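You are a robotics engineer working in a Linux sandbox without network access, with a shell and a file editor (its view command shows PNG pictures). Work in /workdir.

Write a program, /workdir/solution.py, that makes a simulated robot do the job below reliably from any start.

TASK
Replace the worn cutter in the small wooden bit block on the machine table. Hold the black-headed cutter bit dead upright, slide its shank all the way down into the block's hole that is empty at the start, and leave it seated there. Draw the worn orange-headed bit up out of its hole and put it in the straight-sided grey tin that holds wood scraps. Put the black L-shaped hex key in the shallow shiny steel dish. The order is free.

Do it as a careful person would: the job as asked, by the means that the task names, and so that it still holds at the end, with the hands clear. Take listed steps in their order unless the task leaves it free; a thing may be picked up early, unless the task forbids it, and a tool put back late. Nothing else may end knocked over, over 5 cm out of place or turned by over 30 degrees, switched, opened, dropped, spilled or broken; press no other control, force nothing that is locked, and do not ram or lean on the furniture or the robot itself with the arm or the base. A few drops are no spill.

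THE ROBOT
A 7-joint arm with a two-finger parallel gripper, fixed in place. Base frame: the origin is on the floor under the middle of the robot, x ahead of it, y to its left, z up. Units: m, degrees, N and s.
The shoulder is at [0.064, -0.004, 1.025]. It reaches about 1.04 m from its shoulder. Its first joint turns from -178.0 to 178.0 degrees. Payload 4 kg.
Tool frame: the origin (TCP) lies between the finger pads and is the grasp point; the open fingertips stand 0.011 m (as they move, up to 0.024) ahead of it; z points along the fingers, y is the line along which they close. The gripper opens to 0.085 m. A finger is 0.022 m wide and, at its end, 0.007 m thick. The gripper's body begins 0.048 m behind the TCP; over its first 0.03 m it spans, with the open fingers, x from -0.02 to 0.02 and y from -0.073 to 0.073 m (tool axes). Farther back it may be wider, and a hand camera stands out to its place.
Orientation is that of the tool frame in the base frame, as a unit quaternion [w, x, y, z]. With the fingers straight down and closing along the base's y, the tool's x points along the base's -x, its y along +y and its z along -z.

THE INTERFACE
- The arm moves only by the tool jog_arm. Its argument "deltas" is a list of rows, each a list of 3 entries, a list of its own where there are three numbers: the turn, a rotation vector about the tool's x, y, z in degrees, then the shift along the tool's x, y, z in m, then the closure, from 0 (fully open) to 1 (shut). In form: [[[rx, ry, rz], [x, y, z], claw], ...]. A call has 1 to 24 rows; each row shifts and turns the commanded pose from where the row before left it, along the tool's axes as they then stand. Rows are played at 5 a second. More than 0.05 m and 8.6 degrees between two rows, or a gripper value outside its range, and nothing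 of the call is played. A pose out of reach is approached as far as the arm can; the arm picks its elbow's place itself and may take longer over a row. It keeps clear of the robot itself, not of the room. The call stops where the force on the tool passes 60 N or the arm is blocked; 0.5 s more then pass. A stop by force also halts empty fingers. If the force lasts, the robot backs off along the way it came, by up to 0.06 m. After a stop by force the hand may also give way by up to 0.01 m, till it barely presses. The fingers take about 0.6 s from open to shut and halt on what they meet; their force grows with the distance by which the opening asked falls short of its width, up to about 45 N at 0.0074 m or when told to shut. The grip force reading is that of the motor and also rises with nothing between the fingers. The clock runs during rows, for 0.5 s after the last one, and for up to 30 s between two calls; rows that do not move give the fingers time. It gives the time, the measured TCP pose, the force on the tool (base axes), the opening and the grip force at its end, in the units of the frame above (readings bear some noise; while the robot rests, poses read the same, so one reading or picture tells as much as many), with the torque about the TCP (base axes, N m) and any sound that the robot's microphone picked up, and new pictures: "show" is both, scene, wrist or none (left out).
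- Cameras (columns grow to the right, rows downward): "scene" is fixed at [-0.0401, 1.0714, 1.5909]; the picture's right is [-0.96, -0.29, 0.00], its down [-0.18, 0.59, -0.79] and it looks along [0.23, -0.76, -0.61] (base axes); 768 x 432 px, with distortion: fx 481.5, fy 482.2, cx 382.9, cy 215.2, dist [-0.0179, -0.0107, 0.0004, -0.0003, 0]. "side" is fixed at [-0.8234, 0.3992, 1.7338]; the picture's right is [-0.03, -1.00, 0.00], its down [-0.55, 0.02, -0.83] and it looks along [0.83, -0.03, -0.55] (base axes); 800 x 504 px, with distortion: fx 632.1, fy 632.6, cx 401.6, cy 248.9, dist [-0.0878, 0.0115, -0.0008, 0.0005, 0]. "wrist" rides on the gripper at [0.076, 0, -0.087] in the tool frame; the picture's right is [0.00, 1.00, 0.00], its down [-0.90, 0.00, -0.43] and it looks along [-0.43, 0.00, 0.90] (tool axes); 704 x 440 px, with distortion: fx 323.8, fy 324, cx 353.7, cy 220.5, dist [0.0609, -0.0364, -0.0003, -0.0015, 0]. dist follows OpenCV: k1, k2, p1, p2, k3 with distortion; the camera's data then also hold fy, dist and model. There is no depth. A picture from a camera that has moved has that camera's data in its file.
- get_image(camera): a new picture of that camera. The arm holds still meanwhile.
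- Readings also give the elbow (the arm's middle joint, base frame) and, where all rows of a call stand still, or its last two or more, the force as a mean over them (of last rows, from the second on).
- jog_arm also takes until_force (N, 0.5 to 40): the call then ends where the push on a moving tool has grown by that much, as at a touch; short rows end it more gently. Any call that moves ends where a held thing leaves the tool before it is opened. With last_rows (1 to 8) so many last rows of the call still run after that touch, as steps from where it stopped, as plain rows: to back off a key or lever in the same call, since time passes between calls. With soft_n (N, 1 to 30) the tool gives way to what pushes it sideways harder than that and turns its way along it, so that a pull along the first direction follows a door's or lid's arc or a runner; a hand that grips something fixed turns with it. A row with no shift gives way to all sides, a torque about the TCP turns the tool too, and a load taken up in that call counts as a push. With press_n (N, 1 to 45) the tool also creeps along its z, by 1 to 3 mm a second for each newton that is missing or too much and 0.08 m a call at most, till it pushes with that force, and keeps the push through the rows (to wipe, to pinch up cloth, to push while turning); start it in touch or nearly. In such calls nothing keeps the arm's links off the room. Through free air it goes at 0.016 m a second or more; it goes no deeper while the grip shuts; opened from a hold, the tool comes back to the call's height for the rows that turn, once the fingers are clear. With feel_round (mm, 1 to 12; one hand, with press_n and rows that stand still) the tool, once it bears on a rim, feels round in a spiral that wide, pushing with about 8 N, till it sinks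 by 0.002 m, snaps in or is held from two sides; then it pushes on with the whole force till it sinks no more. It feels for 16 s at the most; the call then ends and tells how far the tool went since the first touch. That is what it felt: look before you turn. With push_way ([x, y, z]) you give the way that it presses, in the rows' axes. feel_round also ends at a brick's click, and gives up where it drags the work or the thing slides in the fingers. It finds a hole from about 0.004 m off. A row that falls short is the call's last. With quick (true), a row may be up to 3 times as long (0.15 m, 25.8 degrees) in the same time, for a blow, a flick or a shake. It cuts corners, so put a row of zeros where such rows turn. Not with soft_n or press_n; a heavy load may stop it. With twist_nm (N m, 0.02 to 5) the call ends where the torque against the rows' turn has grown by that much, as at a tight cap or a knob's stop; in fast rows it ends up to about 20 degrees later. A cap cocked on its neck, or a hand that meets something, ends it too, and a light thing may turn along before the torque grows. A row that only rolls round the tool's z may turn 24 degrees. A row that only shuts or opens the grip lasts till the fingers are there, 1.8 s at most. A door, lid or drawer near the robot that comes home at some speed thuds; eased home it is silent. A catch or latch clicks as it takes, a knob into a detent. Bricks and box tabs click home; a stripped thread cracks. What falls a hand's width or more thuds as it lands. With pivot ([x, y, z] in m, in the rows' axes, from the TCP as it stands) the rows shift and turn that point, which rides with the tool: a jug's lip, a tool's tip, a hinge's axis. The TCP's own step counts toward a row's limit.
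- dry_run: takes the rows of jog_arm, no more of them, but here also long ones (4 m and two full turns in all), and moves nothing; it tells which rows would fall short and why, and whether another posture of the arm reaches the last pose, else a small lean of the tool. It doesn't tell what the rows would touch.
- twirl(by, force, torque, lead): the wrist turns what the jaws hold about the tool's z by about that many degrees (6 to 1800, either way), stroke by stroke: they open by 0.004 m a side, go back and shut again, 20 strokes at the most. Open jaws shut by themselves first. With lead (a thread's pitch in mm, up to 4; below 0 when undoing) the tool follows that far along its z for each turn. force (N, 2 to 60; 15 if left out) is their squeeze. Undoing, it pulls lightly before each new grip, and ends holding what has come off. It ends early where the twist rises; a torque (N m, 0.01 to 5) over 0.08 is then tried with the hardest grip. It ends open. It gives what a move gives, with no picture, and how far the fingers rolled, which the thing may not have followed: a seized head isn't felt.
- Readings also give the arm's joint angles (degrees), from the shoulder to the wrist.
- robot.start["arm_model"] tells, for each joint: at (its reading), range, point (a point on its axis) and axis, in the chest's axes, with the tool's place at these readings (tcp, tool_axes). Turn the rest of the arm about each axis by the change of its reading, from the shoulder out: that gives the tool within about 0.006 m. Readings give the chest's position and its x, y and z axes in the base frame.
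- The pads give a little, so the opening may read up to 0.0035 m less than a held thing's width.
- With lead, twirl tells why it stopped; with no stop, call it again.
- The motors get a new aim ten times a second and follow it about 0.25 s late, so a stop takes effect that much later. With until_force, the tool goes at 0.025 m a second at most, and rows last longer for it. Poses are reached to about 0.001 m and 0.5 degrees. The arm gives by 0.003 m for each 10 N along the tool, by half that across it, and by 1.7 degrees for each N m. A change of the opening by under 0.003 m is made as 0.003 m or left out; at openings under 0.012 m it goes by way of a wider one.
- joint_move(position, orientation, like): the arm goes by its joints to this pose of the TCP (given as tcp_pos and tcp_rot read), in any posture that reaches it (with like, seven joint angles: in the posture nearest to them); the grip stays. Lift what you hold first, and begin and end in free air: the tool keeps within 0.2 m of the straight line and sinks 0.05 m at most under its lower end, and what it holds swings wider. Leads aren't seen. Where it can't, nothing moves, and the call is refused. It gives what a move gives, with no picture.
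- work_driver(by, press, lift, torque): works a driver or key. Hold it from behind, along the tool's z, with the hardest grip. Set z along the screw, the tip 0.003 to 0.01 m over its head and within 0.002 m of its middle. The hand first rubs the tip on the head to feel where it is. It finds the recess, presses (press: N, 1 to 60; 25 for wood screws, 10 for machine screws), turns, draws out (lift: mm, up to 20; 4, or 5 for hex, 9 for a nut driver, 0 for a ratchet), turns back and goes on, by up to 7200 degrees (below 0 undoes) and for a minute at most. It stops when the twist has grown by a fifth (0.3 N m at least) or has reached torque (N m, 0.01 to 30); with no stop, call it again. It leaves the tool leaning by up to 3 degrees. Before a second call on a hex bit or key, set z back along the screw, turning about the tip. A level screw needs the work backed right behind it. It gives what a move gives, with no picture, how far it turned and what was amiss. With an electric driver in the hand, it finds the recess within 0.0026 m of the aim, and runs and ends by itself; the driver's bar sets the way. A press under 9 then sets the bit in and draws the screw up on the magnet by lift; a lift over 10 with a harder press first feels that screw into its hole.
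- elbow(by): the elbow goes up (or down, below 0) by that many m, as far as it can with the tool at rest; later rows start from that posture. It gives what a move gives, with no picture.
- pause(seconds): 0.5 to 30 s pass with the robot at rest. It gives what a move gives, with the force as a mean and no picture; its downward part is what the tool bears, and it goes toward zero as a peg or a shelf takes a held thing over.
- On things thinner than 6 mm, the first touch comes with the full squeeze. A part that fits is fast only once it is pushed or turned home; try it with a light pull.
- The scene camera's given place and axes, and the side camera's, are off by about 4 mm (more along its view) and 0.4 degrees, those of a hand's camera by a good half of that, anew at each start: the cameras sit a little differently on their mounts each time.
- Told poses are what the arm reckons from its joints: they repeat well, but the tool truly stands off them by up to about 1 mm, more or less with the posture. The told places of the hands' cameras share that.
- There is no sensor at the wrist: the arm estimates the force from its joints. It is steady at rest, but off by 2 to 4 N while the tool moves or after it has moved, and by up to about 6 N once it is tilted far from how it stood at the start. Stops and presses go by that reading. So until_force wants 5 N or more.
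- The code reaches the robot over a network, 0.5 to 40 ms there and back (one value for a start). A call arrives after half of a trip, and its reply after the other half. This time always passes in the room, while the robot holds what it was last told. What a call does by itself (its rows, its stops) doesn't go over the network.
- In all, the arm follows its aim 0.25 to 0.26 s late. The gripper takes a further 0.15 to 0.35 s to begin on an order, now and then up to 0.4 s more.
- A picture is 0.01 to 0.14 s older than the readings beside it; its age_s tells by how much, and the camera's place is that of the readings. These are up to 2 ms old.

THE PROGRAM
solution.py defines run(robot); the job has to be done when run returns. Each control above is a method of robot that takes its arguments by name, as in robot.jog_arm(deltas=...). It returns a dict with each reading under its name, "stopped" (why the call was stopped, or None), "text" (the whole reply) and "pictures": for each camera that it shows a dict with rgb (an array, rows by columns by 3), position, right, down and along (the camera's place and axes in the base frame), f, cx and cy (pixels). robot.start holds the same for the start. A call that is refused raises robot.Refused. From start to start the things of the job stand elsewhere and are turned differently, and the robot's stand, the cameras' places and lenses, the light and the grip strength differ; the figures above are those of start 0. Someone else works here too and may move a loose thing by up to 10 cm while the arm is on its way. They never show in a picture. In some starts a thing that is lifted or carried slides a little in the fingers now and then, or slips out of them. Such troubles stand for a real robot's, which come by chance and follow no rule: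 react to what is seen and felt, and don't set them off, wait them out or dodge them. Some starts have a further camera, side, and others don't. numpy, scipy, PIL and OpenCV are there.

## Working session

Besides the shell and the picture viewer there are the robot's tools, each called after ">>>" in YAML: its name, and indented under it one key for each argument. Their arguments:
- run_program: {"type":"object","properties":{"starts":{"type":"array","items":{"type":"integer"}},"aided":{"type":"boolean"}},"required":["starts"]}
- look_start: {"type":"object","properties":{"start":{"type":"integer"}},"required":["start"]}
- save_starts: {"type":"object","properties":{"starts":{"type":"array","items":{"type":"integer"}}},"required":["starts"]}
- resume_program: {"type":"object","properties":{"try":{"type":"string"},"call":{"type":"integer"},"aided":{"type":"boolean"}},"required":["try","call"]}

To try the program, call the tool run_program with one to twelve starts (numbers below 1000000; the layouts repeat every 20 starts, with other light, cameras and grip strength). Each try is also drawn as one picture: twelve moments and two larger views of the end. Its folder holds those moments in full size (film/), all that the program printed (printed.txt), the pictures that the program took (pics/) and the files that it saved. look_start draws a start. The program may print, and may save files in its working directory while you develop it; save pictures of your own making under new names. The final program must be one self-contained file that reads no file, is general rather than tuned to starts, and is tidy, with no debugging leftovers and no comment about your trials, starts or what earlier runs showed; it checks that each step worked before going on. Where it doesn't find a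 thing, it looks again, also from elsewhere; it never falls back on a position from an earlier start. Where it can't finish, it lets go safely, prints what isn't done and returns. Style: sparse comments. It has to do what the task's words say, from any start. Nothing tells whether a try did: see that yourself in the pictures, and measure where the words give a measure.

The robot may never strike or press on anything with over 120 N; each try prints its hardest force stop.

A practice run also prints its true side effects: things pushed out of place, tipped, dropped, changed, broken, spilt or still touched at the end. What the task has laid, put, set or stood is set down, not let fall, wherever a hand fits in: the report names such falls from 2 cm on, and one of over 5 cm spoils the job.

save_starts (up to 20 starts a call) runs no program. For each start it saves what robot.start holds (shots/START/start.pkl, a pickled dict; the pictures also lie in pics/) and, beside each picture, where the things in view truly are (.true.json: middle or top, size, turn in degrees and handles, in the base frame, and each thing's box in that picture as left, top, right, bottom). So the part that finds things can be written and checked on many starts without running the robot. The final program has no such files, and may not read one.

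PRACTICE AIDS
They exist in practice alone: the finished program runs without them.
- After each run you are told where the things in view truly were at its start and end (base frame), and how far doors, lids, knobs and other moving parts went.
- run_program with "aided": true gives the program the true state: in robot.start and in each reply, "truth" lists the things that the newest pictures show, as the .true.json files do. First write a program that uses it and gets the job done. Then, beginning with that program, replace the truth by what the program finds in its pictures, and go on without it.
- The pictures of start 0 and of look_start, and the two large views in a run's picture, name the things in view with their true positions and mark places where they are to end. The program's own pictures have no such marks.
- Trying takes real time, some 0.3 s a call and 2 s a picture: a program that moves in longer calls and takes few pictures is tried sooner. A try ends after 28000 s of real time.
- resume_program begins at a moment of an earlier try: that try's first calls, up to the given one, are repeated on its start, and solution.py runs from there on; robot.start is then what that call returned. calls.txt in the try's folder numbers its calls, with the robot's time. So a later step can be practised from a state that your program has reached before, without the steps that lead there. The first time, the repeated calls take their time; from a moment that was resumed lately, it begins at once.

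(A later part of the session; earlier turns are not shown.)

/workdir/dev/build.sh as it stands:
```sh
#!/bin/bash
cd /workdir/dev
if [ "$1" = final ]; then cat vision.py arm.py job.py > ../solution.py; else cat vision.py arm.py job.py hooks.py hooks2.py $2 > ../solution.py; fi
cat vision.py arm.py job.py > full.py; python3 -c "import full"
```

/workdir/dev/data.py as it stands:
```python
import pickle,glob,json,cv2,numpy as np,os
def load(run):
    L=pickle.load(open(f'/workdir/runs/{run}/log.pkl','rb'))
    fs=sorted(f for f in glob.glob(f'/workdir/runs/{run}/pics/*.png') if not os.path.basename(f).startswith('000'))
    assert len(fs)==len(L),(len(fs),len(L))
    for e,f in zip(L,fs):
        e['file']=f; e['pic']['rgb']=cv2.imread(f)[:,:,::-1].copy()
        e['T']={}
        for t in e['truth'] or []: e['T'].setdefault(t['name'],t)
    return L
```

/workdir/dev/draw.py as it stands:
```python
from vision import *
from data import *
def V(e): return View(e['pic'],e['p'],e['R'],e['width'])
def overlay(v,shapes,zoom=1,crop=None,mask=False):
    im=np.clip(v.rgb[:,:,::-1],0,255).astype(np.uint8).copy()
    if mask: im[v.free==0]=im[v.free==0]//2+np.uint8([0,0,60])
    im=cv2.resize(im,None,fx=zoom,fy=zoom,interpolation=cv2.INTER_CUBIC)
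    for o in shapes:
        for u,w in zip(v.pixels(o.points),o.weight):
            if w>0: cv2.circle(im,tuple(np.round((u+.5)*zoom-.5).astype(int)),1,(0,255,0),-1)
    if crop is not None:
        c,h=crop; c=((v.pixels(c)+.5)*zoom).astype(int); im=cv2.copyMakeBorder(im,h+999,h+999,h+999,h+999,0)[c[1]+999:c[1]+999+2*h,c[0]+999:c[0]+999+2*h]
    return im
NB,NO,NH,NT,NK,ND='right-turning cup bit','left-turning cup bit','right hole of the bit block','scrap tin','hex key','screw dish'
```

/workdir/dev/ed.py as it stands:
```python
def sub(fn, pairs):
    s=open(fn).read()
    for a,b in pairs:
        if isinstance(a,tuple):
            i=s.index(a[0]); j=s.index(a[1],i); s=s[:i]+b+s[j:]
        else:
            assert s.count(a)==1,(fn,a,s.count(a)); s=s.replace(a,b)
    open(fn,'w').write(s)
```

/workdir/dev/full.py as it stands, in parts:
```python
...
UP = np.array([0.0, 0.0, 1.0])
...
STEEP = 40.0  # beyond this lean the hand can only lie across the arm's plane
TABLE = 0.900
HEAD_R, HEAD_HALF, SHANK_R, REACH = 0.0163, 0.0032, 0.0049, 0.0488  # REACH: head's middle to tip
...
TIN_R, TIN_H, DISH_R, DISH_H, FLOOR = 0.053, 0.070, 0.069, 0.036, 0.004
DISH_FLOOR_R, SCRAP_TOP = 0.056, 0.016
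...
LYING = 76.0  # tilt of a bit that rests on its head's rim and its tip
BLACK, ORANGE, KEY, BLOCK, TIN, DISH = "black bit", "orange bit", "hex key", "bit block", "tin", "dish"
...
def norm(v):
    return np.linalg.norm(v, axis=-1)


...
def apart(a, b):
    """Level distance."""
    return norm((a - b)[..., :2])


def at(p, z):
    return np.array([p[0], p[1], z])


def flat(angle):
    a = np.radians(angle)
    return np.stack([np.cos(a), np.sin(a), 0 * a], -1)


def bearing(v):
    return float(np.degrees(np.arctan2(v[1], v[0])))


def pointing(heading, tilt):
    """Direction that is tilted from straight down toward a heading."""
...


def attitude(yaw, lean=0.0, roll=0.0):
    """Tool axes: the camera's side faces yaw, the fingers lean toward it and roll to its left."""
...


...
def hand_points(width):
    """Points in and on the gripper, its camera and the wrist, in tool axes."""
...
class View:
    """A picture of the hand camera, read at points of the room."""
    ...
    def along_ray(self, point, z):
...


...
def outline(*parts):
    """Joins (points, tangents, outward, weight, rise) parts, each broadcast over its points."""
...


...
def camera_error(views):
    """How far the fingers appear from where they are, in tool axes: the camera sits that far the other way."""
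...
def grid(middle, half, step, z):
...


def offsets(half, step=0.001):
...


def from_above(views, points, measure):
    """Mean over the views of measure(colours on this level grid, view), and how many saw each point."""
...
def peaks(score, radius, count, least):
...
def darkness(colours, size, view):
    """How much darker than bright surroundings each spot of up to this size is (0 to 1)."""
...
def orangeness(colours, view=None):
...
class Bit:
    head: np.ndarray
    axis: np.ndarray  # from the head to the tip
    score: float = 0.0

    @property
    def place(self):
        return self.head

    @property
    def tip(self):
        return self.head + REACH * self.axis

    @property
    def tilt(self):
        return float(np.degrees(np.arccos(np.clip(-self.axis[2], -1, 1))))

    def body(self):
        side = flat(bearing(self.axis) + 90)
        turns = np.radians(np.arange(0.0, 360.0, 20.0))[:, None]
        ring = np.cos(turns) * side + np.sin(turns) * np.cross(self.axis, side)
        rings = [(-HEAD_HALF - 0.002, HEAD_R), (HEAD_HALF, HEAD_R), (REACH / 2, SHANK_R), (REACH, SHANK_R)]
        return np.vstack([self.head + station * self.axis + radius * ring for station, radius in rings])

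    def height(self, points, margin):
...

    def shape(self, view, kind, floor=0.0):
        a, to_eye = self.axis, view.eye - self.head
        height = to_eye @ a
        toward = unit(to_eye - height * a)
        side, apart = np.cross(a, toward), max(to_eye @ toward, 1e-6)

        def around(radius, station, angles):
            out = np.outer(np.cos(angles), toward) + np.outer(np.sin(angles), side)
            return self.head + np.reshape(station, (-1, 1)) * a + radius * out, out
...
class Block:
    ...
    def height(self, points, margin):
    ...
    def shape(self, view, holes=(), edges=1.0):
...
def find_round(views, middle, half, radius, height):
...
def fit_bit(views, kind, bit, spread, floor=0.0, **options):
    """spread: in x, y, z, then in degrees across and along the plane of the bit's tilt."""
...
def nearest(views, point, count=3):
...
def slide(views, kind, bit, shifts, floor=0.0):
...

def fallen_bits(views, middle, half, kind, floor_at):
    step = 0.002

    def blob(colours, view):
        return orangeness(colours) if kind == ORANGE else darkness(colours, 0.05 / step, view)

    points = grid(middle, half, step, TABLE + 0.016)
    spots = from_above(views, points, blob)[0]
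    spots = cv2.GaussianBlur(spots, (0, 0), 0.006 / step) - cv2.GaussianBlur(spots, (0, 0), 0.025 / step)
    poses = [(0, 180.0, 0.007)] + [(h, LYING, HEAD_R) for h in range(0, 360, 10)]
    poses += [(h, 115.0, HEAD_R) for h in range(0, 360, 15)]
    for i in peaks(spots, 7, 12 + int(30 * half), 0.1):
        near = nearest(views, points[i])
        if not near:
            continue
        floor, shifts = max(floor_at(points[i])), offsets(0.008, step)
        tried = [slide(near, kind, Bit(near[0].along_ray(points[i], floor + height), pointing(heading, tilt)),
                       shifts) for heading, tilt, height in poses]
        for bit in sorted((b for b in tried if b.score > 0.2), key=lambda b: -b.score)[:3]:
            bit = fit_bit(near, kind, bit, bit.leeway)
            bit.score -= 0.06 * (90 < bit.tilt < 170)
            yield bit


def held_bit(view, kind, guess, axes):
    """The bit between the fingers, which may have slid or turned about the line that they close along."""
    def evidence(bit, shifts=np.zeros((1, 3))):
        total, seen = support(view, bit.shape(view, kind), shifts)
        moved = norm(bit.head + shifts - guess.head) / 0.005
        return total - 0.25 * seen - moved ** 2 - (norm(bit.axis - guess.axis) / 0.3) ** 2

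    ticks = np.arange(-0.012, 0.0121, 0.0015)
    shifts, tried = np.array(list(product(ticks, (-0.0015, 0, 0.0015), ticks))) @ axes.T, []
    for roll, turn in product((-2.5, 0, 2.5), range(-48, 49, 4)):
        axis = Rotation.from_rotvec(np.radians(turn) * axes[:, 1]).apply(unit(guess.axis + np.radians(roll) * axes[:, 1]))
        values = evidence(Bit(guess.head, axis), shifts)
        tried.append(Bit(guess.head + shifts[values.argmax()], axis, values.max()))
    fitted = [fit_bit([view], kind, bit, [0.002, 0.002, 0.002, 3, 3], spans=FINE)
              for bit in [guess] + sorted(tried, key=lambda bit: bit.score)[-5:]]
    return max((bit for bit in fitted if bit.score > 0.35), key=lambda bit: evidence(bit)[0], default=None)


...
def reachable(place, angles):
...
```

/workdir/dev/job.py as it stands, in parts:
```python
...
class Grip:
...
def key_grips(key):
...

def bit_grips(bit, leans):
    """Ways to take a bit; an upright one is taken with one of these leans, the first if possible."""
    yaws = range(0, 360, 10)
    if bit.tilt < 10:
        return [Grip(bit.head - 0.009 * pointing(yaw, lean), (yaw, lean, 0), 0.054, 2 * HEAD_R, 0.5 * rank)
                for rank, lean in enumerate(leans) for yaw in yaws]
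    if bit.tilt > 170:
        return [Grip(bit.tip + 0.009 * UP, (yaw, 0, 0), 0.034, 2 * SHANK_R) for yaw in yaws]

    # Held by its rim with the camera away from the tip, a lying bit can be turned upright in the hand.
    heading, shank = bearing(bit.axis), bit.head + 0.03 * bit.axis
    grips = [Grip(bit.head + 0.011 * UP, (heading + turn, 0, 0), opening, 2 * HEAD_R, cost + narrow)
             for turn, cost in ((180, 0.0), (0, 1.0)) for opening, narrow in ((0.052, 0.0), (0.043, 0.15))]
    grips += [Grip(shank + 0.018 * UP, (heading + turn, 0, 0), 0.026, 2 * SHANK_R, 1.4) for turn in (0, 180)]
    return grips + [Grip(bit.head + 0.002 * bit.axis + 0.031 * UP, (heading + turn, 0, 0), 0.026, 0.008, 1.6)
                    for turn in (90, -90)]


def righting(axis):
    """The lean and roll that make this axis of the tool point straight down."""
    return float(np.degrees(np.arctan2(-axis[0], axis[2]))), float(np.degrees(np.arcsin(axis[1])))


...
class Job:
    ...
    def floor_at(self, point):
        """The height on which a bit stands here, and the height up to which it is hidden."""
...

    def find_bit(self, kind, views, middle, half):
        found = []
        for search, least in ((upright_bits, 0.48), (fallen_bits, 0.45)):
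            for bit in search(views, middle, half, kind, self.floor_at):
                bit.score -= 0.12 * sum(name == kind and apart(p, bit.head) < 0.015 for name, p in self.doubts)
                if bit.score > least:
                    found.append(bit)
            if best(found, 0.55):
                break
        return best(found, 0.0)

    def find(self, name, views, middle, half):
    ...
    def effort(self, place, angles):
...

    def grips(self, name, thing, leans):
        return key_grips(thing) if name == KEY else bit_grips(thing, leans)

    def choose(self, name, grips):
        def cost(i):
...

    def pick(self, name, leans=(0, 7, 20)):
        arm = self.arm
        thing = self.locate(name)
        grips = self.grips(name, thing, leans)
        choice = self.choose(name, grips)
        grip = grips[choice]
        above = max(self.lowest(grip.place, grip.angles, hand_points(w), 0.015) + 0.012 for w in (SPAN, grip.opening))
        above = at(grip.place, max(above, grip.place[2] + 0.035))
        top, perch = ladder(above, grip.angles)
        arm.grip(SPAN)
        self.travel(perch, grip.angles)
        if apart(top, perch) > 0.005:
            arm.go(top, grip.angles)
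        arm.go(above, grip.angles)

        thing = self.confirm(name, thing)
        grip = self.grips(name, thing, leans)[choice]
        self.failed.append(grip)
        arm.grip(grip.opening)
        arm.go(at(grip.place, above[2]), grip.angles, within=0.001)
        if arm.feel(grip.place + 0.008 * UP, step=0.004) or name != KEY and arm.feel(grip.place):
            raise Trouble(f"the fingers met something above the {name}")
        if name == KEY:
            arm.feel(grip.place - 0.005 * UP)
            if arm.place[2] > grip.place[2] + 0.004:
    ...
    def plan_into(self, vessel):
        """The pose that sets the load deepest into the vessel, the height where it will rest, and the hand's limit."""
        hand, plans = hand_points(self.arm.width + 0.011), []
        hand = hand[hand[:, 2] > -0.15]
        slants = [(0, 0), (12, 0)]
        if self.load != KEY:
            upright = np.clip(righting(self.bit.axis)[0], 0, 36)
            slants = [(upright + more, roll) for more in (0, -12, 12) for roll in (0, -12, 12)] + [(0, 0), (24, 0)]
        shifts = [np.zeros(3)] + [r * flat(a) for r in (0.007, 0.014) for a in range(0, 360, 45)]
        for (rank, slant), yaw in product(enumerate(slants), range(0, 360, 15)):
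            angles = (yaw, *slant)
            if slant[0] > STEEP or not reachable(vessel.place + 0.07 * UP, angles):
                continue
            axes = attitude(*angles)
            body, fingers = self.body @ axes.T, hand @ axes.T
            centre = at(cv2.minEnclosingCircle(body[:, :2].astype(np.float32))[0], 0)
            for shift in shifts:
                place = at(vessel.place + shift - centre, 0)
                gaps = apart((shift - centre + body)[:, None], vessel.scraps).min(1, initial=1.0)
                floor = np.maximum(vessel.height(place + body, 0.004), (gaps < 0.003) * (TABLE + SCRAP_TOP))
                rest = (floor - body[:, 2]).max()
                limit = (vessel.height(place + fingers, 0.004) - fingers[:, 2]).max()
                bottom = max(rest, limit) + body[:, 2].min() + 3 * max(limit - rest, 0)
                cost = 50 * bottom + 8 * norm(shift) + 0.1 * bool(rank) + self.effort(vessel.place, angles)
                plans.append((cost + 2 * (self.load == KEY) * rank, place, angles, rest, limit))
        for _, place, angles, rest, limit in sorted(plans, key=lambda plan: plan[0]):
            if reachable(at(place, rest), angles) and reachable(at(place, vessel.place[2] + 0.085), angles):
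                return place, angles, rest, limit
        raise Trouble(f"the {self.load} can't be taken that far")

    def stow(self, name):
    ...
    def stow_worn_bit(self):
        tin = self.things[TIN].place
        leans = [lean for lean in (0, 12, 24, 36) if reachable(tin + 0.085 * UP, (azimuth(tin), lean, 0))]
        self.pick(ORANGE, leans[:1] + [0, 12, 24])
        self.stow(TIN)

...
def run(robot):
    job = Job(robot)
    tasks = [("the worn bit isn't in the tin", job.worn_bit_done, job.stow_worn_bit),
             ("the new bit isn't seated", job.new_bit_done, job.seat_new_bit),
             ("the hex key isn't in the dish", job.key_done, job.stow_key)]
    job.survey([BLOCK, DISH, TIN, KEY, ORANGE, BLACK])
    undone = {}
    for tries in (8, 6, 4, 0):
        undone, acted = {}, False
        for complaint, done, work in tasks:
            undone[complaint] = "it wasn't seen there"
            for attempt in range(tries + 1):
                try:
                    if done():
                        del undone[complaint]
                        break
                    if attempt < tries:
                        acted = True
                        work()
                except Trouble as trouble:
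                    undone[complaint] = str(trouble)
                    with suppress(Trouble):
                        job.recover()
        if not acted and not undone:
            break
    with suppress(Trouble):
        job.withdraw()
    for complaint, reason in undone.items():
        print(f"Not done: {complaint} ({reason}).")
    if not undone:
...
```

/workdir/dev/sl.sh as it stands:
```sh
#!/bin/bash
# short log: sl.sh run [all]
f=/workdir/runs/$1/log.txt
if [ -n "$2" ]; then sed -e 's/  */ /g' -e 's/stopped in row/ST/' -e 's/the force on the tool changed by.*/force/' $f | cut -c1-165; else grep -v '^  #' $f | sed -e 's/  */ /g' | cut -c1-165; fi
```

View /workdir/dev/m.jpg

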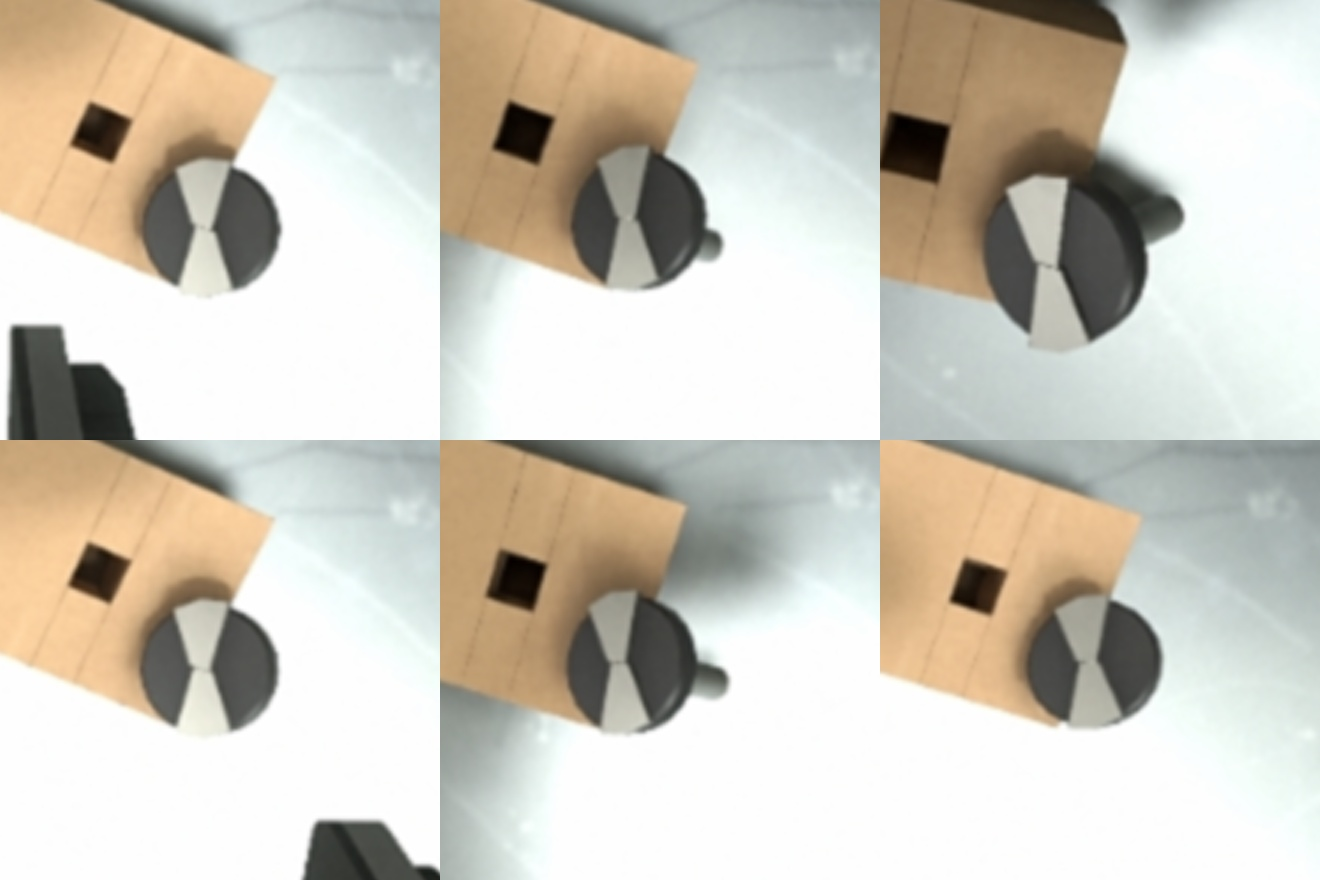

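```bash
cd /workdir/dev && python3 - <<'E'
from ed import sub
sub('vision.py',[(("    @property\n    def leeway","    def shape(self, view, kind"),
'''    @property
    def propped(self):
        return 10 < self.tilt < 170 and abs(self.tilt - LYING) > 5

    @property
    def leeway(self):
        """How far each part of a resting bit's pose may be from a first guess."""
        if self.propped:
            return [0.005, 0.005, 0.003, 10, 10]
        return [0.005, 0.005, 0.001, *((10, 1) if 10 < self.tilt < 170 else (0.3, 0.3))]

'''),
(("def fallen_bits(","def held_bit"),
'''def resting_height(tilt):
    """How high the head's middle is over the surface that a bit touches."""
    sin, cos = np.sin(np.radians(tilt)), np.cos(np.radians(tilt))
    return max(REACH * cos + SHANK_R * sin, HEAD_R * sin + HEAD_HALF * abs(cos), HEAD_HALF + 0.002)


def fallen_bits(views, middle, half, kind, rests_at):
    step = 0.002

    def blob(colours, view):
        return orangeness(colours) if kind == ORANGE else darkness(colours, 0.05 / step, view)

    points = grid(middle, half, step, TABLE + 0.02)
    spots = from_above(views, points, blob)[0]
    spots = cv2.GaussianBlur(spots, (0, 0), 0.006 / step) - cv2.GaussianBlur(spots, (0, 0), 0.025 / step)
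    for i in peaks(spots, 7, 12 + int(30 * half), 0.1):
        near = nearest(views, points[i])
        if not near:
            continue
        guesses = [Bit(near[0].along_ray(points[i], floor + resting_height(tilt)), pointing(heading, tilt))
                   for floor, tilt in rests_at(points[i])
                   for heading in np.linspace(0, 360, 1 + int(36 * np.sin(np.radians(tilt))), endpoint=False)]
        tried = [slide(near, kind, bit, offsets(0.008, step)) for bit in guesses]
        for propped in (False, True):
            for bit in sorted((b for b in tried if b.score > 0.2 and b.propped == propped), key=lambda b: -b.score)[:3]:
                bit = fit_bit(near, kind, bit, bit.leeway)
                bit.score -= 0.06 * bit.propped
                yield bit


''')])
sub('job.py',[("""    def find_bit(self, kind, views, middle, half):
        found = []
        for search, least in ((upright_bits, 0.48), (fallen_bits, 0.45)):
            for bit in search(views, middle, half, kind, self.floor_at):
""",'''    def rests_at(self, point):
        """The surfaces and tilts in which a fallen bit may rest here."""
        rests = [(max(self.floor_at(point)), tilt) for tilt in (LYING, 180)]
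        if any(self.things[name].height(point, 0.045) for name in (BLOCK, DISH, TIN) if name in self.things):
            rests += [(TABLE, tilt) for tilt in (18, 32, 46, 60, 95, 115, 135)]
        return rests

    def find_bit(self, kind, views, middle, half):
        found = []
        for search, support_at, least in ((upright_bits, self.floor_at, 0.48), (fallen_bits, self.rests_at, 0.45)):
            for bit in search(views, middle, half, kind, support_at):
"""'''[:-3]),
("""    grips = [Grip(bit.head + 0.011 * UP, (heading + turn, 0, 0), opening, 2 * HEAD_R, cost + narrow)
             for turn, cost in ((180, 0.0), (0, 1.0)) for opening, narrow in ((0.052, 0.0), (0.043, 0.15))]
""","""    grips = [Grip(bit.head + up * UP, (heading + turn, 0, 0), opening, 2 * HEAD_R, cost + narrow + 80 * (up - 0.009))
             for turn, cost in ((180, 0.0), (0, 1.0)) for opening, narrow in ((0.052, 0.0), (0.043, 0.15))
             for up in (0.009, 0.0135, 0.018)]
""")])
E
./build.sh dev; cat > t15.py <<'E'
import sys,time
from full import *
from data import *
from draw import overlay,NB,NO
run,ids=sys.argv[1].split(':'); L=load(run); ims=[]
kind,N=(ORANGE,NO) if len(sys.argv)>2 else (BLACK,NB)
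err=camera_error([View(e['pic'],e['p'],e['R'],e['width']) for e in L[:9]])
V=lambda e: View(e['pic'],e['p'],e['R'],e['width'],err)
job=Job.__new__(Job); job.things={}; job.doubts=[]
S=[V(e) for e in L[:9]]
for n in (BLOCK,DISH,TIN): job.find(n,S,(0.32,0.2),0.62)
for pair in ids.split(','):
    I=[int(i) for i in pair.split('+')]; vs=[V(L[i]) for i in I]; t=L[I[-1]]['T'][N]; t0=time.time()
    f=sorted(fallen_bits(vs,np.array(t['centre']),0.17,kind,job.rests_at),key=lambda b:-b.score)
    print(pair,t['centre'],t['tilt'],f'{time.time()-t0:.1f}s')
    for b in f[:4]: print('   ',np.round(b.head+0.0218*b.axis,4),round(bearing(b.axis)),round(b.tilt,1),round(b.score,2))
E
python3 t15.py 013_start12:33+34,34+35,35+36,30
```

```text
33+34 [0.324, 0.466, 0.925] 34 9.2s
    [0.3236 0.4665 0.926 ] -49 33.4 0.67
    [0.3236 0.4666 0.9264] -49 33.3 0.67
    [0.3203 0.4639 0.9267] -69 35.1 0.54
    [0.5126 0.5179 0.9114] -38 76.2 0.37
34+35 [0.324, 0.466, 0.925] 34 7.2s
    [0.3213 0.4778 0.926 ] 16 17.2 0.62
    [0.3232 0.4767 0.9263] 5 21.8 0.61
    [0.3215 0.4696 0.9267] -46 24.0 0.52
    [0.5127 0.5178 0.9114] -38 76.2 0.37
35+36 [0.324, 0.466, 0.925] 34 7.5s
    [0.4816 0.3173 0.9113] 71 76.2 0.41
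    [0.4792 0.3194 0.9113] 62 76.1 0.38
    [0.3294 0.4621 0.926 ] -71 16.5 0.33
    [0.2308 0.3547 0.9113] -52 76.0 0.33
30 [0.324, 0.466, 0.925] 34 4.0s
    [0.3194 0.4711 0.9238] -51 13.9 0.64
    [0.315  0.4698 0.9235] -99 14.8 0.63
    [0.3138 0.4696 0.9233] -110 16.1 0.62
    [0.3462 0.4618 0.9114] -21 76.8 0.39
```

```bash
cd /workdir/dev && cat > t16.py <<'E'
import sys,time
from full import *
from data import *
from draw import overlay,NB,NO,NT
run=sys.argv[1]; L=load(run)
err=camera_error([View(e['pic'],e['p'],e['R'],e['width']) for e in L[:9]])
V=lambda e: View(e['pic'],e['p'],e['R'],e['width'],err)
e=[e for e in L if 'worn_bit_done' in e['tag']][0]; v=V(e)
tin=find_round([v],np.array(e['T'][NT]['centre']),0.1,TIN_R,TIN_H)
print([t for t in e['truth'] if 'scrap' in t['name']])
floor = grid(tin.place, 0.04, 0.002, TABLE + SCRAP_TOP)
tin.scraps = (floor - tin.place)[from_above([v], floor, woodiness)[0] > 0.3]
cv2.imwrite('m.jpg',overlay(v,[tin.shape(v),outline((tin.scraps+tin.place,UP,UP,1,0))],3,(tin.place,300)))
bodyt=Bit(0.009*UP,UP).body(); hand=hand_points(0.044); hand=hand[hand[:,2]>-0.15]
vessel=tin
for slant in product((-24,-12,0,12,24,36),(0,12,24)):
    P=[]
    for yaw in range(0,360,15):
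        angles=(yaw,*slant)
        axes = attitude(*angles)
        body, fingers = bodyt @ axes.T, hand @ axes.T
        centre = at(cv2.minEnclosingCircle(body[:, :2].astype(np.float32))[0], 0)
        for shift in [np.zeros(3)] + [r * flat(a) for r in (0.007, 0.014,0.021) for a in range(0, 360, 45)]:
            place = at(vessel.place + shift - centre, 0)
            gaps = apart((shift - centre + body)[:, None], vessel.scraps).min(1, initial=1.0)
            fl = np.maximum(vessel.height(place + body, 0.004), (gaps < 0.003) * (TABLE + SCRAP_TOP))
            rest = (fl - body[:, 2]).max()
            limit = (vessel.height(place + fingers, 0.004) - fingers[:, 2]).max()
            P.append((round(max(rest,limit)+body[:,2].min(),4),round(limit-rest,4),round(norm(shift),3),yaw,bool(reachable(at(place,rest),angles))))
    print(slant,min(P),min([p for p in P if p[-1]],default=None))
E
python3 t16.py 013_start3
```

```text
[{'name': 'scrap tin', 'centre': [0.433, 0.557, 0.935], 'size': [0.108, 0.105, 0.07], 'yaw': 174.0, 'tilt': 0, 'foot_top_z': [0.9, 0.97]}, {'name': 'scrap block', 'centre': [0.433, 0.557, 0.91], 'size': [0.031, 0.018, 0.012], 'yaw': 86.0, 'tilt': 0, 'foot_top_z': [0.904, 0.916]}, {'name': 'scrap block', 'centre': [0.41, 0.564, 0.91], 'size': [0.028, 0.018, 0.012], 'yaw': 94.0, 'tilt': 0, 'foot_top_z': [0.904, 0.916]}, {'name': 'scrap block', 'centre': [0.457, 0.55, 0.91], 'size': [0.034, 0.018, 0.012], 'yaw': 78.0, 'tilt': 0, 'foot_top_z': [0.904, 0.916]}]
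(-24, 0) (np.float64(0.9112), np.float64(0.0072), np.float64(0.007), 45, False) (np.float64(0.9112), np.float64(0.0072), np.float64(0.014), 255, True)
(-24, 12) (np.float64(0.9194), np.float64(0.0034), np.float64(0.007), 15, False) (np.float64(0.9194), np.float64(0.0034), np.float64(0.007), 195, True)
(-24, 24) (np.float64(0.9265), np.float64(0.0105), np.float64(0.021), 180, False) (np.float64(0.9265), np.float64(0.0225), np.float64(0.021), 0, True)
(-12, 0) (np.float64(0.904), np.float64(-0.0004), np.float64(0.014), 45, False) (np.float64(0.904), np.float64(-0.0004), np.float64(0.014), 270, True)
(-12, 12) (np.float64(0.9069), np.float64(0.0029), np.float64(0.014), 90, False) (np.float64(0.9069), np.float64(0.0029), np.float64(0.014), 270, True)
(-12, 24) (np.float64(0.9227), np.float64(0.0067), np.float64(0.021), 45, False) (np.float64(0.9227), np.float64(0.0187), np.float64(0.021), 0, True)
(0, 0) (np.float64(0.916), np.float64(-0.0171), np.float64(0.0), 0, True) (np.float64(0.916), np.float64(-0.0171), np.float64(0.0), 0, True)
(0, 12) (np.float64(0.9158), np.float64(-0.0059), np.float64(0.007), 240, False) (np.float64(0.9159), np.float64(-0.0061), np.float64(0.007), 255, True)
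(0, 24) (np.float64(0.9234), np.float64(0.0074), np.float64(0.007), 0, True) (np.float64(0.9234), np.float64(0.0074), np.float64(0.007), 0, True)
(12, 0) (np.float64(0.904), np.float64(-0.0004), np.float64(0.014), 90, True) (np.float64(0.904), np.float64(-0.0004), np.float64(0.014), 90, True)
(12, 12) (np.float64(0.9069), np.float64(0.0029), np.float64(0.014), 45, True) (np.float64(0.9069), np.float64(0.0029), np.float64(0.014), 45, True)
(12, 24) (np.float64(0.9227), np.float64(0.0067), np.float64(0.021), 90, False) (np.float64(0.9227), np.float64(0.0067), np.float64(0.021), 270, True)
(24, 0) (np.float64(0.9112), np.float64(0.0072), np.float64(0.007), 225, False) (np.float64(0.9112), np.float64(0.0072), np.float64(0.014), 45, True)
(24, 12) (np.float64(0.9194), np.float64(0.0034), np.float64(0.007), 30, True) (np.float64(0.9194), np.float64(0.0034), np.float64(0.007), 30, True)
(24, 24) (np.float64(0.9265), np.float64(0.0105), np.float64(0.021), 270, False) (np.float64(0.9265), np.float64(0.0105), np.float64(0.021), 315, True)
(36, 0) (np.float64(0.9214), np.float64(0.0054), np.float64(0.014), 0, True) (np.float64(0.9214), np.float64(0.0054), np.float64(0.014), 0, True)
(36, 12) (np.float64(0.9232), np.float64(0.0192), np.float64(0.021), 15, True) (np.float64(0.9232), np.float64(0.0192), np.float64(0.021), 15, True)
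(36, 24) (np.float64(0.9348), np.float64(0.0188), np.float64(0.021), 105, True) (np.float64(0.9348), np.float64(0.0188), np.float64(0.021), 105, True)
```

View /workdir/dev/m.jpg

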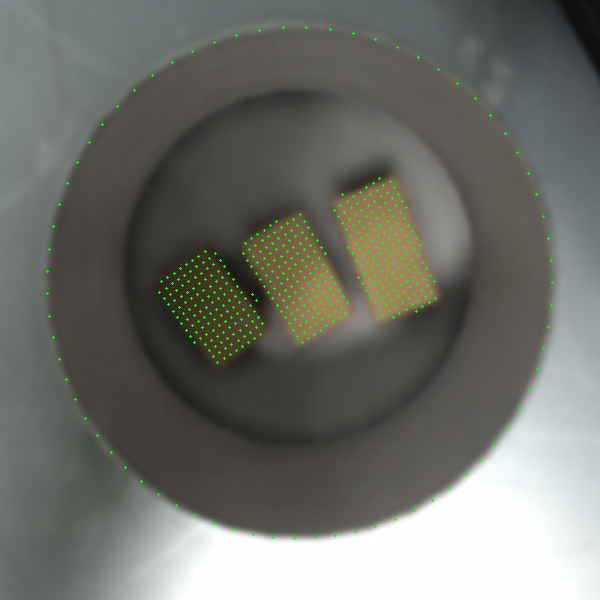

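```bash
cd /workdir/dev && python3 - <<'E'
from ed import sub
sub('job.py',[(("        slants = [(0, 0), (12, 0)]\n","        shifts = [np.zeros(3)] + [r * flat"),
"""        slants = [(0, 0), (12, 0)] if self.load == KEY else product((12, -12, 24, 36, 0), (0, -12, 12))
"""),
("            if slant[0] > STEEP or not reachable(vessel.place + 0.07 * UP, angles):","            if not reachable(vessel.place + 0.07 * UP, angles):"),
("""                cost = 50 * bottom + 8 * norm(shift) + 0.1 * bool(rank) + self.effort(vessel.place, angles)
                plans.append((cost + 2 * (self.load == KEY) * rank, place, angles, rest, limit))
""","""                cost = 50 * bottom + 8 * norm(shift) + self.effort(vessel.place, angles)
                plans.append((cost + rank * (2 if self.load == KEY else 0.01), place, angles, rest, limit))
"""),
(("        tin = self.things[TIN].place\n        leans","        self.stow(TIN)"),"        self.pick(ORANGE)\n"),
("def pick(self, name, leans=(0, 7, 20)):","def pick(self, name):"),
("grips = self.grips(name, thing, leans)\n        choice","grips = grips_for(thing)\n        choice"),
("grip = self.grips(name, thing, leans)[choice]","grip = grips_for(thing)[choice]"),
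("""    def grips(self, name, thing, leans):
        return key_grips(thing) if name == KEY else bit_grips(thing, leans)

""",""),
('''def bit_grips(bit, leans):
    """Ways to take a bit; an upright one is taken with one of these leans, the first if possible."""
''','def bit_grips(bit):\n'),
("for rank, lean in enumerate(leans) for yaw in yaws]","for rank, lean in enumerate((0, 7, 20)) for yaw in yaws]"),
("def righting(axis):","""def grips_for(thing):
    return key_grips(thing) if isinstance(thing, Key) else bit_grips(thing)


def righting(axis):"""),
("""            undone[complaint] = "it wasn't seen there"
""","""            undone[complaint] = reasons.get(complaint, "it wasn't seen there")
"""),
("                    undone[complaint] = str(trouble)\n","                    undone[complaint] = reasons[complaint] = str(trouble)\n"),
("    undone = {}\n    for tries","    undone, reasons = {}, {}\n    for tries"),
])
E
./build.sh dev
```

```text
(no output)
```

>>> run_program:
  starts: [3]
  aided: true

```text
start 3: the program ran to its end; ended at 366 s after 200 calls; force stops 0; side effects: hex key was let fall 3 cm into its place; picture: runs/015_start3/film.png
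truly, at the start (base frame, m): right-turning cup bit middle [0.361, 0.116, 0.927], turned -165.0 degrees; right hole of the bit block top [0.366, 0.21, 0.906], turned -90.0 degrees; left-turning cup bit middle [0.366, 0.29, 0.933], turned -90.0 degrees; scrap tin middle [0.433, 0.557, 0.935], turned 174.0 degrees; hex key middle [0.445, 0.032, 0.902], turned -122.0 degrees; screw dish middle [0.393, -0.263, 0.918], turned 12.0 degrees; bit block middle [0.366, 0.25, 0.916], turned -90.0 degrees; bored door panel middle [0.636, 0.135, 0.909], turned -89.0 degrees
truly, at the end (base frame, m): right-turning cup bit middle [0.367, 0.21, 0.933], turned 10.0 degrees; right hole of the bit block top [0.366, 0.21, 0.906], turned -90.0 degrees; left-turning cup bit middle [0.429, 0.564, 0.923], turned -21.0 degrees; scrap tin middle [0.433, 0.557, 0.935], turned 174.0 degrees; hex key middle [0.394, -0.26, 0.906], turned 152.0 degrees; screw dish middle [0.393, -0.264, 0.918], turned 12.0 degrees; hinge arm middle [0.543, -0.211, 0.94], turned to -0.0 degrees (shut 0.0, open 100.0); hinge arm middle [0.543, -0.129, 0.94], turned to -0.0 degrees (shut 0.0, open 100.0); cup hinge middle [0.561, -0.212, 0.91], turned -93.0 degrees; cup hinge middle [0.561, -0.128, 0.91], turned -88.0 degrees; hinge arm middle [0.621, -0.212, 0.94], turned to -0.0 degrees (shut 0.0, open 100.0); hinge arm middle [0.621, -0.129, 0.94], turned to -0.0 degrees (shut 0.0, open 100.0); cup hinge middle [0.639, -0.212, 0.91], turned -90.0 degrees; hinge tray middle [0.651, -0.17, 0.914], turned -90.0 degrees; cup hinge middle [0.639, -0.128, 0.91], turned -86.0 degrees; hinge arm middle [0.699, -0.213, 0.94], turned to -0.0 degrees (shut 0.0, open 100.0)
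truly, parts that move: hinge arm turns from 0 (shut) to 100 (open) degrees: -0 at the start, -0 to -0 on the way, -0 at the end; hinge arm turns from 0 (shut) to 100 (open) degrees: -0 at the start, -0 to -0 on the way, -0 at the end; hinge arm turns from 0 (shut) to 100 (open) degrees: -0 at the start, -0 to -0 on the way, -0 at the end; hinge arm turns from 0 (shut) to 100 (open) degrees: -0 at the start, -0 to -0 on the way, -0 at the end; hinge arm turns from 0 (shut) to 100 (open) degrees: -0 at the start, -0 to -0 on the way, -0 at the end; hinge arm turns from 0 (shut) to 100 (open) degrees: -0 at the start, -0 to -0 on the way, -0 at the end; hinge arm turns from 0 (shut) to 100 (open) degrees: -0 at the start, -0 to -0 on the way, -0 at the end; mains switch turns from 0 (shut) to 90 (open) degrees: 90 at the start, 90 to 90 on the way, 90 at the end
trouble: the black bit can't be lined up with the hole
trouble: stopped in row 9: the held thing left the tool; the commanded pose is 
trouble: stopped in row 12: the held thing left the tool; the commanded pose is
Done: the new bit is seated, the worn bit is in the tin and the hex key is in the dish.
```

```bash
cd /workdir/dev && ./sl.sh 015_start3 | grep -v '^choose\|done\|^find' | head -70; ./sl.sh 015_start3 all | tail -50 | head -36
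```

```text
confirm (orange bit) -> Bit[0.3669 0.2911 0.9553] h-125 t0.0 s0.59 0.1s
pick (orange bit) -> None 0.7s
plan_into (Round[0.4338 0.5584 0.9702] s0.74) -> ([0.4337 0.5707 0. ],(90,12,0),0.9607,0.9613) 2.9s
 truth left-turning cup bit [0.434, 0.576, 1.009] -39.0 12
set_down (0.9607) -> None 0.0s
stow (tin) -> None 3.0s
 truth left-turning cup bit [0.429, 0.564, 0.923] -21.0 67
confirm (black bit) -> Bit[0.3614 0.1164 0.9487] h-31 t0.0 s0.71 0.1s
pick (black bit) -> None 0.8s
 truth right-turning cup bit [0.351, 0.2, 0.977] -151.0 0
measure_bit () -> Bit[0.3483 0.198 0.9919] h39 t1.4 s0.63 1.4s
 in tool [-2.7 -0.3 15.6] [-1.4 -0.2] tip [-1.5 -0.5 64.4]
 truth right-turning cup bit [0.358, 0.205, 0.964] -151.0 1
measure_bit () -> Bit[0.3533 0.202 0.971 ] h35 t19.4 s0.59 1.3s
 in tool [-5. -0.4 24.5] [-20.7 -0.6] tip [12.3 -0.9 70.1]
sight_hole (.) -> None 1.4s
 in tool [-5. -0.4 24.5] [-20.7 -0.6] tip [12.3 -0.9 70.1]
 truth right-turning cup bit [0.353, 0.201, 0.99] -153.0 21
measure_bit () -> Bit[0.3524 0.2003 1.0018] h-146 t18.8 s0.50 1.5s
 in tool [-4.8 0.4 19.9] [-2. -0.7] tip [-3.1 -0.2 68.7]
 truth right-turning cup bit [0.36, 0.206, 0.964] -153.0 2
measure_bit () -> Bit[0.3555 0.2037 0.9716] h36 t15.6 s0.61 1.4s
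 in tool [-5.4 -0.1 24. ] [-17.7 -1. ] tip [ 9.4 -1. 70.4]
sight_hole (.) -> None 1.5s
 in tool [-5.4 -0.1 24. ] [-17.7 -1. ] tip [ 9.4 -1. 70.4]
 truth right-turning cup bit [0.353, 0.201, 0.989] -153.0 17
measure_bit () -> Bit[0.3487 0.1972 0.9966] h-149 t15.1 s0.43 1.5s
 in tool [-7.5 0.4 25. ] [-2.5 -1.7] tip [-5.3 -1.1 73.8]
sight_hole (.) -> None 0.0s
 in tool [-7.5 0.4 25. ] [-2.5 -1.7] tip [-5.3 -1.1 73.8]
 truth right-turning cup bit [0.357, 0.204, 0.991] -153.0 3
measure_bit () -> Bit[0.3517 0.2005 1.0017] h-81 t1.5 s0.59 1.4s
 in tool [-5.9 -0. 21. ] [-1.8 -0.5] tip [-4.3 -0.4 69.8]
 truth right-turning cup bit [0.361, 0.207, 0.964] -153.0 2
measure_bit () -> Bit[0.3547 0.2033 0.9687] h35 t14.9 s0.61 1.4s
 in tool [-7.2 -0.5 26.7] [-16.5 -0.5] tip [ 6.7 -0.9 73.5]
sight_hole (.) -> None 1.5s
 in tool [-7.2 -0.5 26.7] [-16.5 -0.5] tip [ 6.7 -0.9 73.5]
TROUBLE in aim the black bit can't be lined up with the hole
TROUBLE in put_aside stopped in row 9: the held thing left the tool; the commanded pose is now the measured one
 truth right-turning cup bit [0.409, 0.031, 0.927] -90.0 180
 truth hex key [0.449, 0.029, 0.902] -122.0 0
confirm (black bit) -> Bit[0.4096 0.0305 0.9037] h116 t179.8 s0.75 0.1s
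pick (black bit) -> None 11.6s
set_down (0.9399) -> None 0.0s
put_aside () -> None 0.1s
seat_new_bit () -> None 11.8s
 truth right-turning cup bit [0.386, -0.093, 0.911] 172.0 76
confirm (black bit) -> Bit[ 0.3823 -0.1156 0.9164] h85 t76.0 s0.77 0.1s
pick (black bit) -> None 9.4s
 truth right-turning cup bit [0.408, 0.099, 0.974] 10.0 3
measure_bit () -> Bit[0.4078 0.0997 0.9969] h121 t3.0 s0.75 1.3s
 in tool [-0.6 -0.1 11.5] [72.9 -1.1] tip [-47.3 -1. 25.8]
 truth right-turning cup bit [0.362, 0.222, 0.964] 10.0 0
measure_bit () -> Bit[0.3622 0.2225 0.9894] h-58 t4.8 s0.53 1.3s
 in tool [ 1.5 -0.1 8.7] [77.5 0.3] tip [-46.1 0.2 19.3]
sight_hole (.) -> [0.3653 0.2118 0.9318] 1.4s
 in tool [-1.5 -0.1 12.6] [73.2 -1.1] tip [-48.2 -1. 26.7]
aim () -> [0.3653 0.2118 0.9318] 2.9s
 tip-hole [-0.3 0. 5.4]
 tip-hole [0. 0. 1.9]
 tip-hole [ 0.1 0.4 -7.6]
 tip-hole [ 0.4 0.4 -26.1]
push_in ([0.3653 0.2118 0.9318]) -> True 0.0s
seat_new_bit () -> None 12.3s
 truth right-turning cup bit [0.367, 0.21, 0.933] 10.0 0
confirm (hex key) -> Key[0.4519 0.0311 0.9025] y59 s0.91 0.0s
pick (hex key) -> None 0.4s
plan_into (Round[ 0.3928 -0.2645 0.9362] s0.66) -> ([ 0.3928 -0.2453 0. ],(330,0,0),0.9286,0.9279) 0.1s
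TROUBLE in stow stopped in row 12: the held thing left the tool; the commanded pose is now the measured one
key_done () -> False 0.2s
 #170 t319 J [ 0.3638 -0.1899 1.0796] [-32.2 12. 0.1] w 0.0109 j [-50 -2 -17 103 -1 66 1] F [1.0, -1.5, -0.8] 
 #171 look[39] look<look_around<locate<pick<g<stow_key
find (hex key) -> Key[ 0.4104 -0.1708 0.9029] y3 s0.83 0.2s
choose (2.9809,0,0) -> 8 0.1s
 #172 t321 1 [ 0.3639 -0.1908 1.0791] [-32.2 12. 0.2] w 0.0848 j [-50 -2 -17 103 -1 66 1] F [1.1, -1.4, -0.3] 
 #173 t323 J [ 0.4442 -0.1527 1.0804] [ 3. -0.2 0. ] w 0.0848 j [-22 14 0 84 0 82 25] F [-1.0, -0.8, -0.4] 
 #174 t325 7 [ 0.4432 -0.1525 0.9584] [ 3. 0.1 -0. ] w 0.0848 j [-22 19 0 100 0 60 25] F [-0.3, -0.1, 1.3] 
 #175 look[40] look<confirm<g<pick<g<stow_key
confirm (hex key) -> Key[ 0.4117 -0.1695 0.9028] y3 s0.91 0.1s
 #176 t327 1 [ 0.4432 -0.1525 0.9586] [ 3. 0.1 -0. ] w 0.0195 j [-22 19 0 100 0 60 25] F [-0.3, -0.2, 1.3] 
 #177 t328 2 [ 0.4452 -0.1517 0.9587] [ 3. 0.1 -0. ] w 0.0195 j [-22 19 0 100 0 61 24] F [-0.7, -0.2, 0.6] 
 #178 t330 7F [ 0.4445 -0.1506 0.932 ] [ 3. 0.1 -0. ] w 0.0195 j [-22 21 0 103 0 56 24] F [0.5, 0.0, 1.7] 
 #179 t332 7F [ 0.4445 -0.1508 0.9242] [ 2.9 0.1 -0. ] w 0.0195 j [-22 22 0 104 0 55 24] F [0.4, -0.7, 2.8] ST 7: force
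 #180 t333 1 [ 0.4445 -0.1508 0.9242] [ 2.9 0.1 -0. ] w 0.0195 j [-22 22 0 104 0 55 24] F [0.4, -0.5, 4.3] 
 #181 t334 1 [ 0.4447 -0.1506 0.9242] [ 3. 0.1 -0.1] w 0.0059 j [-22 22 0 104 0 55 24] F [0.6, -0.4, 4.4] 
 #182 t336 6 [ 0.4443 -0.1504 0.9354] [ 2.9 0.1 -0.1] w 0.0059 j [-22 21 0 103 0 56 24] F [0.4, -1.4, -0.2] 
pick (hex key) -> None 0.4s
plan_into (Round[ 0.3925 -0.2657 0.9346] s0.61) -> ([ 0.4305 -0.2609 0. ],(330,0,0),0.96,0.9599) 0.1s
 #183 t338 6 [ 0.4445 -0.1509 0.9744] [ 2.9 0.1 -0.1] w 0.0059 j [-22 18 0 98 0 63 24] F [-0.7, -0.4, -0.3] 
 #184 t340 8 [ 0.4304 -0.2612 0.9731] [-29.5 0.1 0.1] w 0.0059 j [-29 23 9 91 -4 66 10] F [0.4, 1.2, -0.2] 
 #185 t341 2 [ 0.4304 -0.2611 0.9733] [-30.4 -0.4 0.1] w 0.0059 j [-29 23 10 91 -4 66 9] F [0.6, 0.1, 0.5] 
 #186 look[41] look<stow<g<stow_key
 truth hex key [0.391, -0.255, 0.952] 149.0 1
find (dish) -> Round[ 0.3937 -0.2649 0.9352] s0.44 0.0s
 #187 t342 2 [ 0.4315 -0.2594 0.9732] [-29.9 0.3 -0.3] w 0.0059 j [-28 23 9 92 -4 66 9] F [0.6, -0.5, 0.4] 
 #188 t343 1F [ 0.4314 -0.2597 0.9764] [-29.9 0.3 -0.3] w 0.0059 j [-28 23 9 91 -4 66 9] F [0.6, -0.6, -0.3] 
 #189 t345 10F [ 0.432 -0.2599 0.9566] [-29.9 0.3 -0.3] w 0.0059 j [-28 24 9 93 -4 63 9] F [0.9, -0.9, 0.5] 
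 #190 t346 1 [ 0.4318 -0.2596 0.958 ] [-29.9 0.3 -0.3] w 0.0168 j [-28 24 9 93 -4 63 9] F [0.8, -1.0, -0.1] 
 #191 t348 7 [ 0.4319 -0.2592 0.9871] [-29.9 0.3 -0.3] w 0.0168 j [-28 22 10 90 -4 68 9] F [-1.0, -0.9, -1.8] 
set_down (0.96) -> None 0.0s
stow (dish) -> None 0.2s
 #192 t350 6 [ 0.4316 -0.2592 1.0805] [-29.9 0.3 -0.3] w 0.0168 j [-28 19 10 77 -3 84 8] F [-0.4, -0.3, -0.8] 
 #193 t352 J [ 0.3656 -0.2421 1.0791] [-38.7 12.2 -0.1] w 0.0168 j [-54 3 -17 99 1 66 -1] F [1.5, -1.9, -1.3] 
 #194 look[42] look<look_around<locate<key_done<g
 truth hex key [0.394, -0.26, 0.906] 152.0 0
```

```bash
cd /workdir/dev && python3 t13.py 015_start3:$(grep 'look.*\(aim\|sight\)' ../runs/015_start3/log.txt | head -6 | sed 's/.*look\[\([0-9]*\)\].*/\1/' | paste -sd,) | cut -c1-200; ./sl.sh 015_start3 all | grep -B1 'look.*\(aim\|sight\)' | head -12
```

```text
17 look<aim<g<seat_new_ measure_bit () -> Bit[0.3483 0.198  0.9919] h39 t1.4 s0.63 {'name': 'right-turning cup bit', 'centre': [0.351, 0.2, 0.977], 'size': [0.033, 0.033, 0.054], 'yaw': -151.0, 'tilt'
18 look<sight_hole<g<ai measure_bit () -> Bit[0.3533 0.202  0.971 ] h35 t19.4 s0.59 {'name': 'right-turning cup bit', 'centre': [0.358, 0.205, 0.964], 'size': [0.033, 0.033, 0.054], 'yaw': -151.0, 'ti
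19 look<aim<g<seat_new_ measure_bit () -> Bit[0.3524 0.2003 1.0018] h-146 t18.8 s0.50 {'name': 'right-turning cup bit', 'centre': [0.353, 0.201, 0.99], 'size': [0.033, 0.033, 0.054], 'yaw': -153.0, 't
20 look<sight_hole<g<ai measure_bit () -> Bit[0.3555 0.2037 0.9716] h36 t15.6 s0.61 {'name': 'right-turning cup bit', 'centre': [0.36, 0.206, 0.964], 'size': [0.033, 0.033, 0.054], 'yaw': -153.0, 'til
21 look<aim<g<seat_new_ measure_bit () -> Bit[0.3487 0.1972 0.9966] h-149 t15.1 s0.43 {'name': 'right-turning cup bit', 'centre': [0.353, 0.201, 0.989], 'size': [0.033, 0.033, 0.054], 'yaw': -153.0, '
22 look<aim<g<seat_new_ measure_bit () -> Bit[0.3517 0.2005 1.0017] h-81 t1.5 s0.59 {'name': 'right-turning cup bit', 'centre': [0.357, 0.204, 0.991], 'size': [0.033, 0.033, 0.054], 'yaw': -153.0, 'ti
 #59 t103 6 [0.3507 0.1994 1.0075] [34.7 -0. -0.1] w 0.0323 j [ 15 10 -22 104 4 67 -4] F [-0.9, -1.1, -1.1] 
 #60 look[17] look<aim<g<seat_new_bit<g
--
 #63 t110 2 [0.358 0.205 0.9953] [34.6 -1.3 -0.4] w 0.0323 j [ 16 13 -22 103 6 67 -6] F [0.0, 1.5, -1.6] 
 #64 look[18] look<sight_hole<g<aim<g<seat_new_bit<g
--
 #66 t115 6 [0.3616 0.2073 1.0187] [ 35.2 -20.8 -0.3] w 0.0323 j [ 21 27 -21 83 7 93 -8] F [-0.8, 0.0, -1.0] 
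 #67 look[19] look<aim<g<seat_new_bit<g
--
 #70 t123 2 [0.3605 0.2074 0.9953] [35.2 -2.1 -0.8] w 0.0323 j [ 17 14 -22 102 6 68 -6] F [-0.1, 0.1, -1.0] 
 #71 look[20] look<sight_hole<g<aim<g<seat_new_bit<g
--
```

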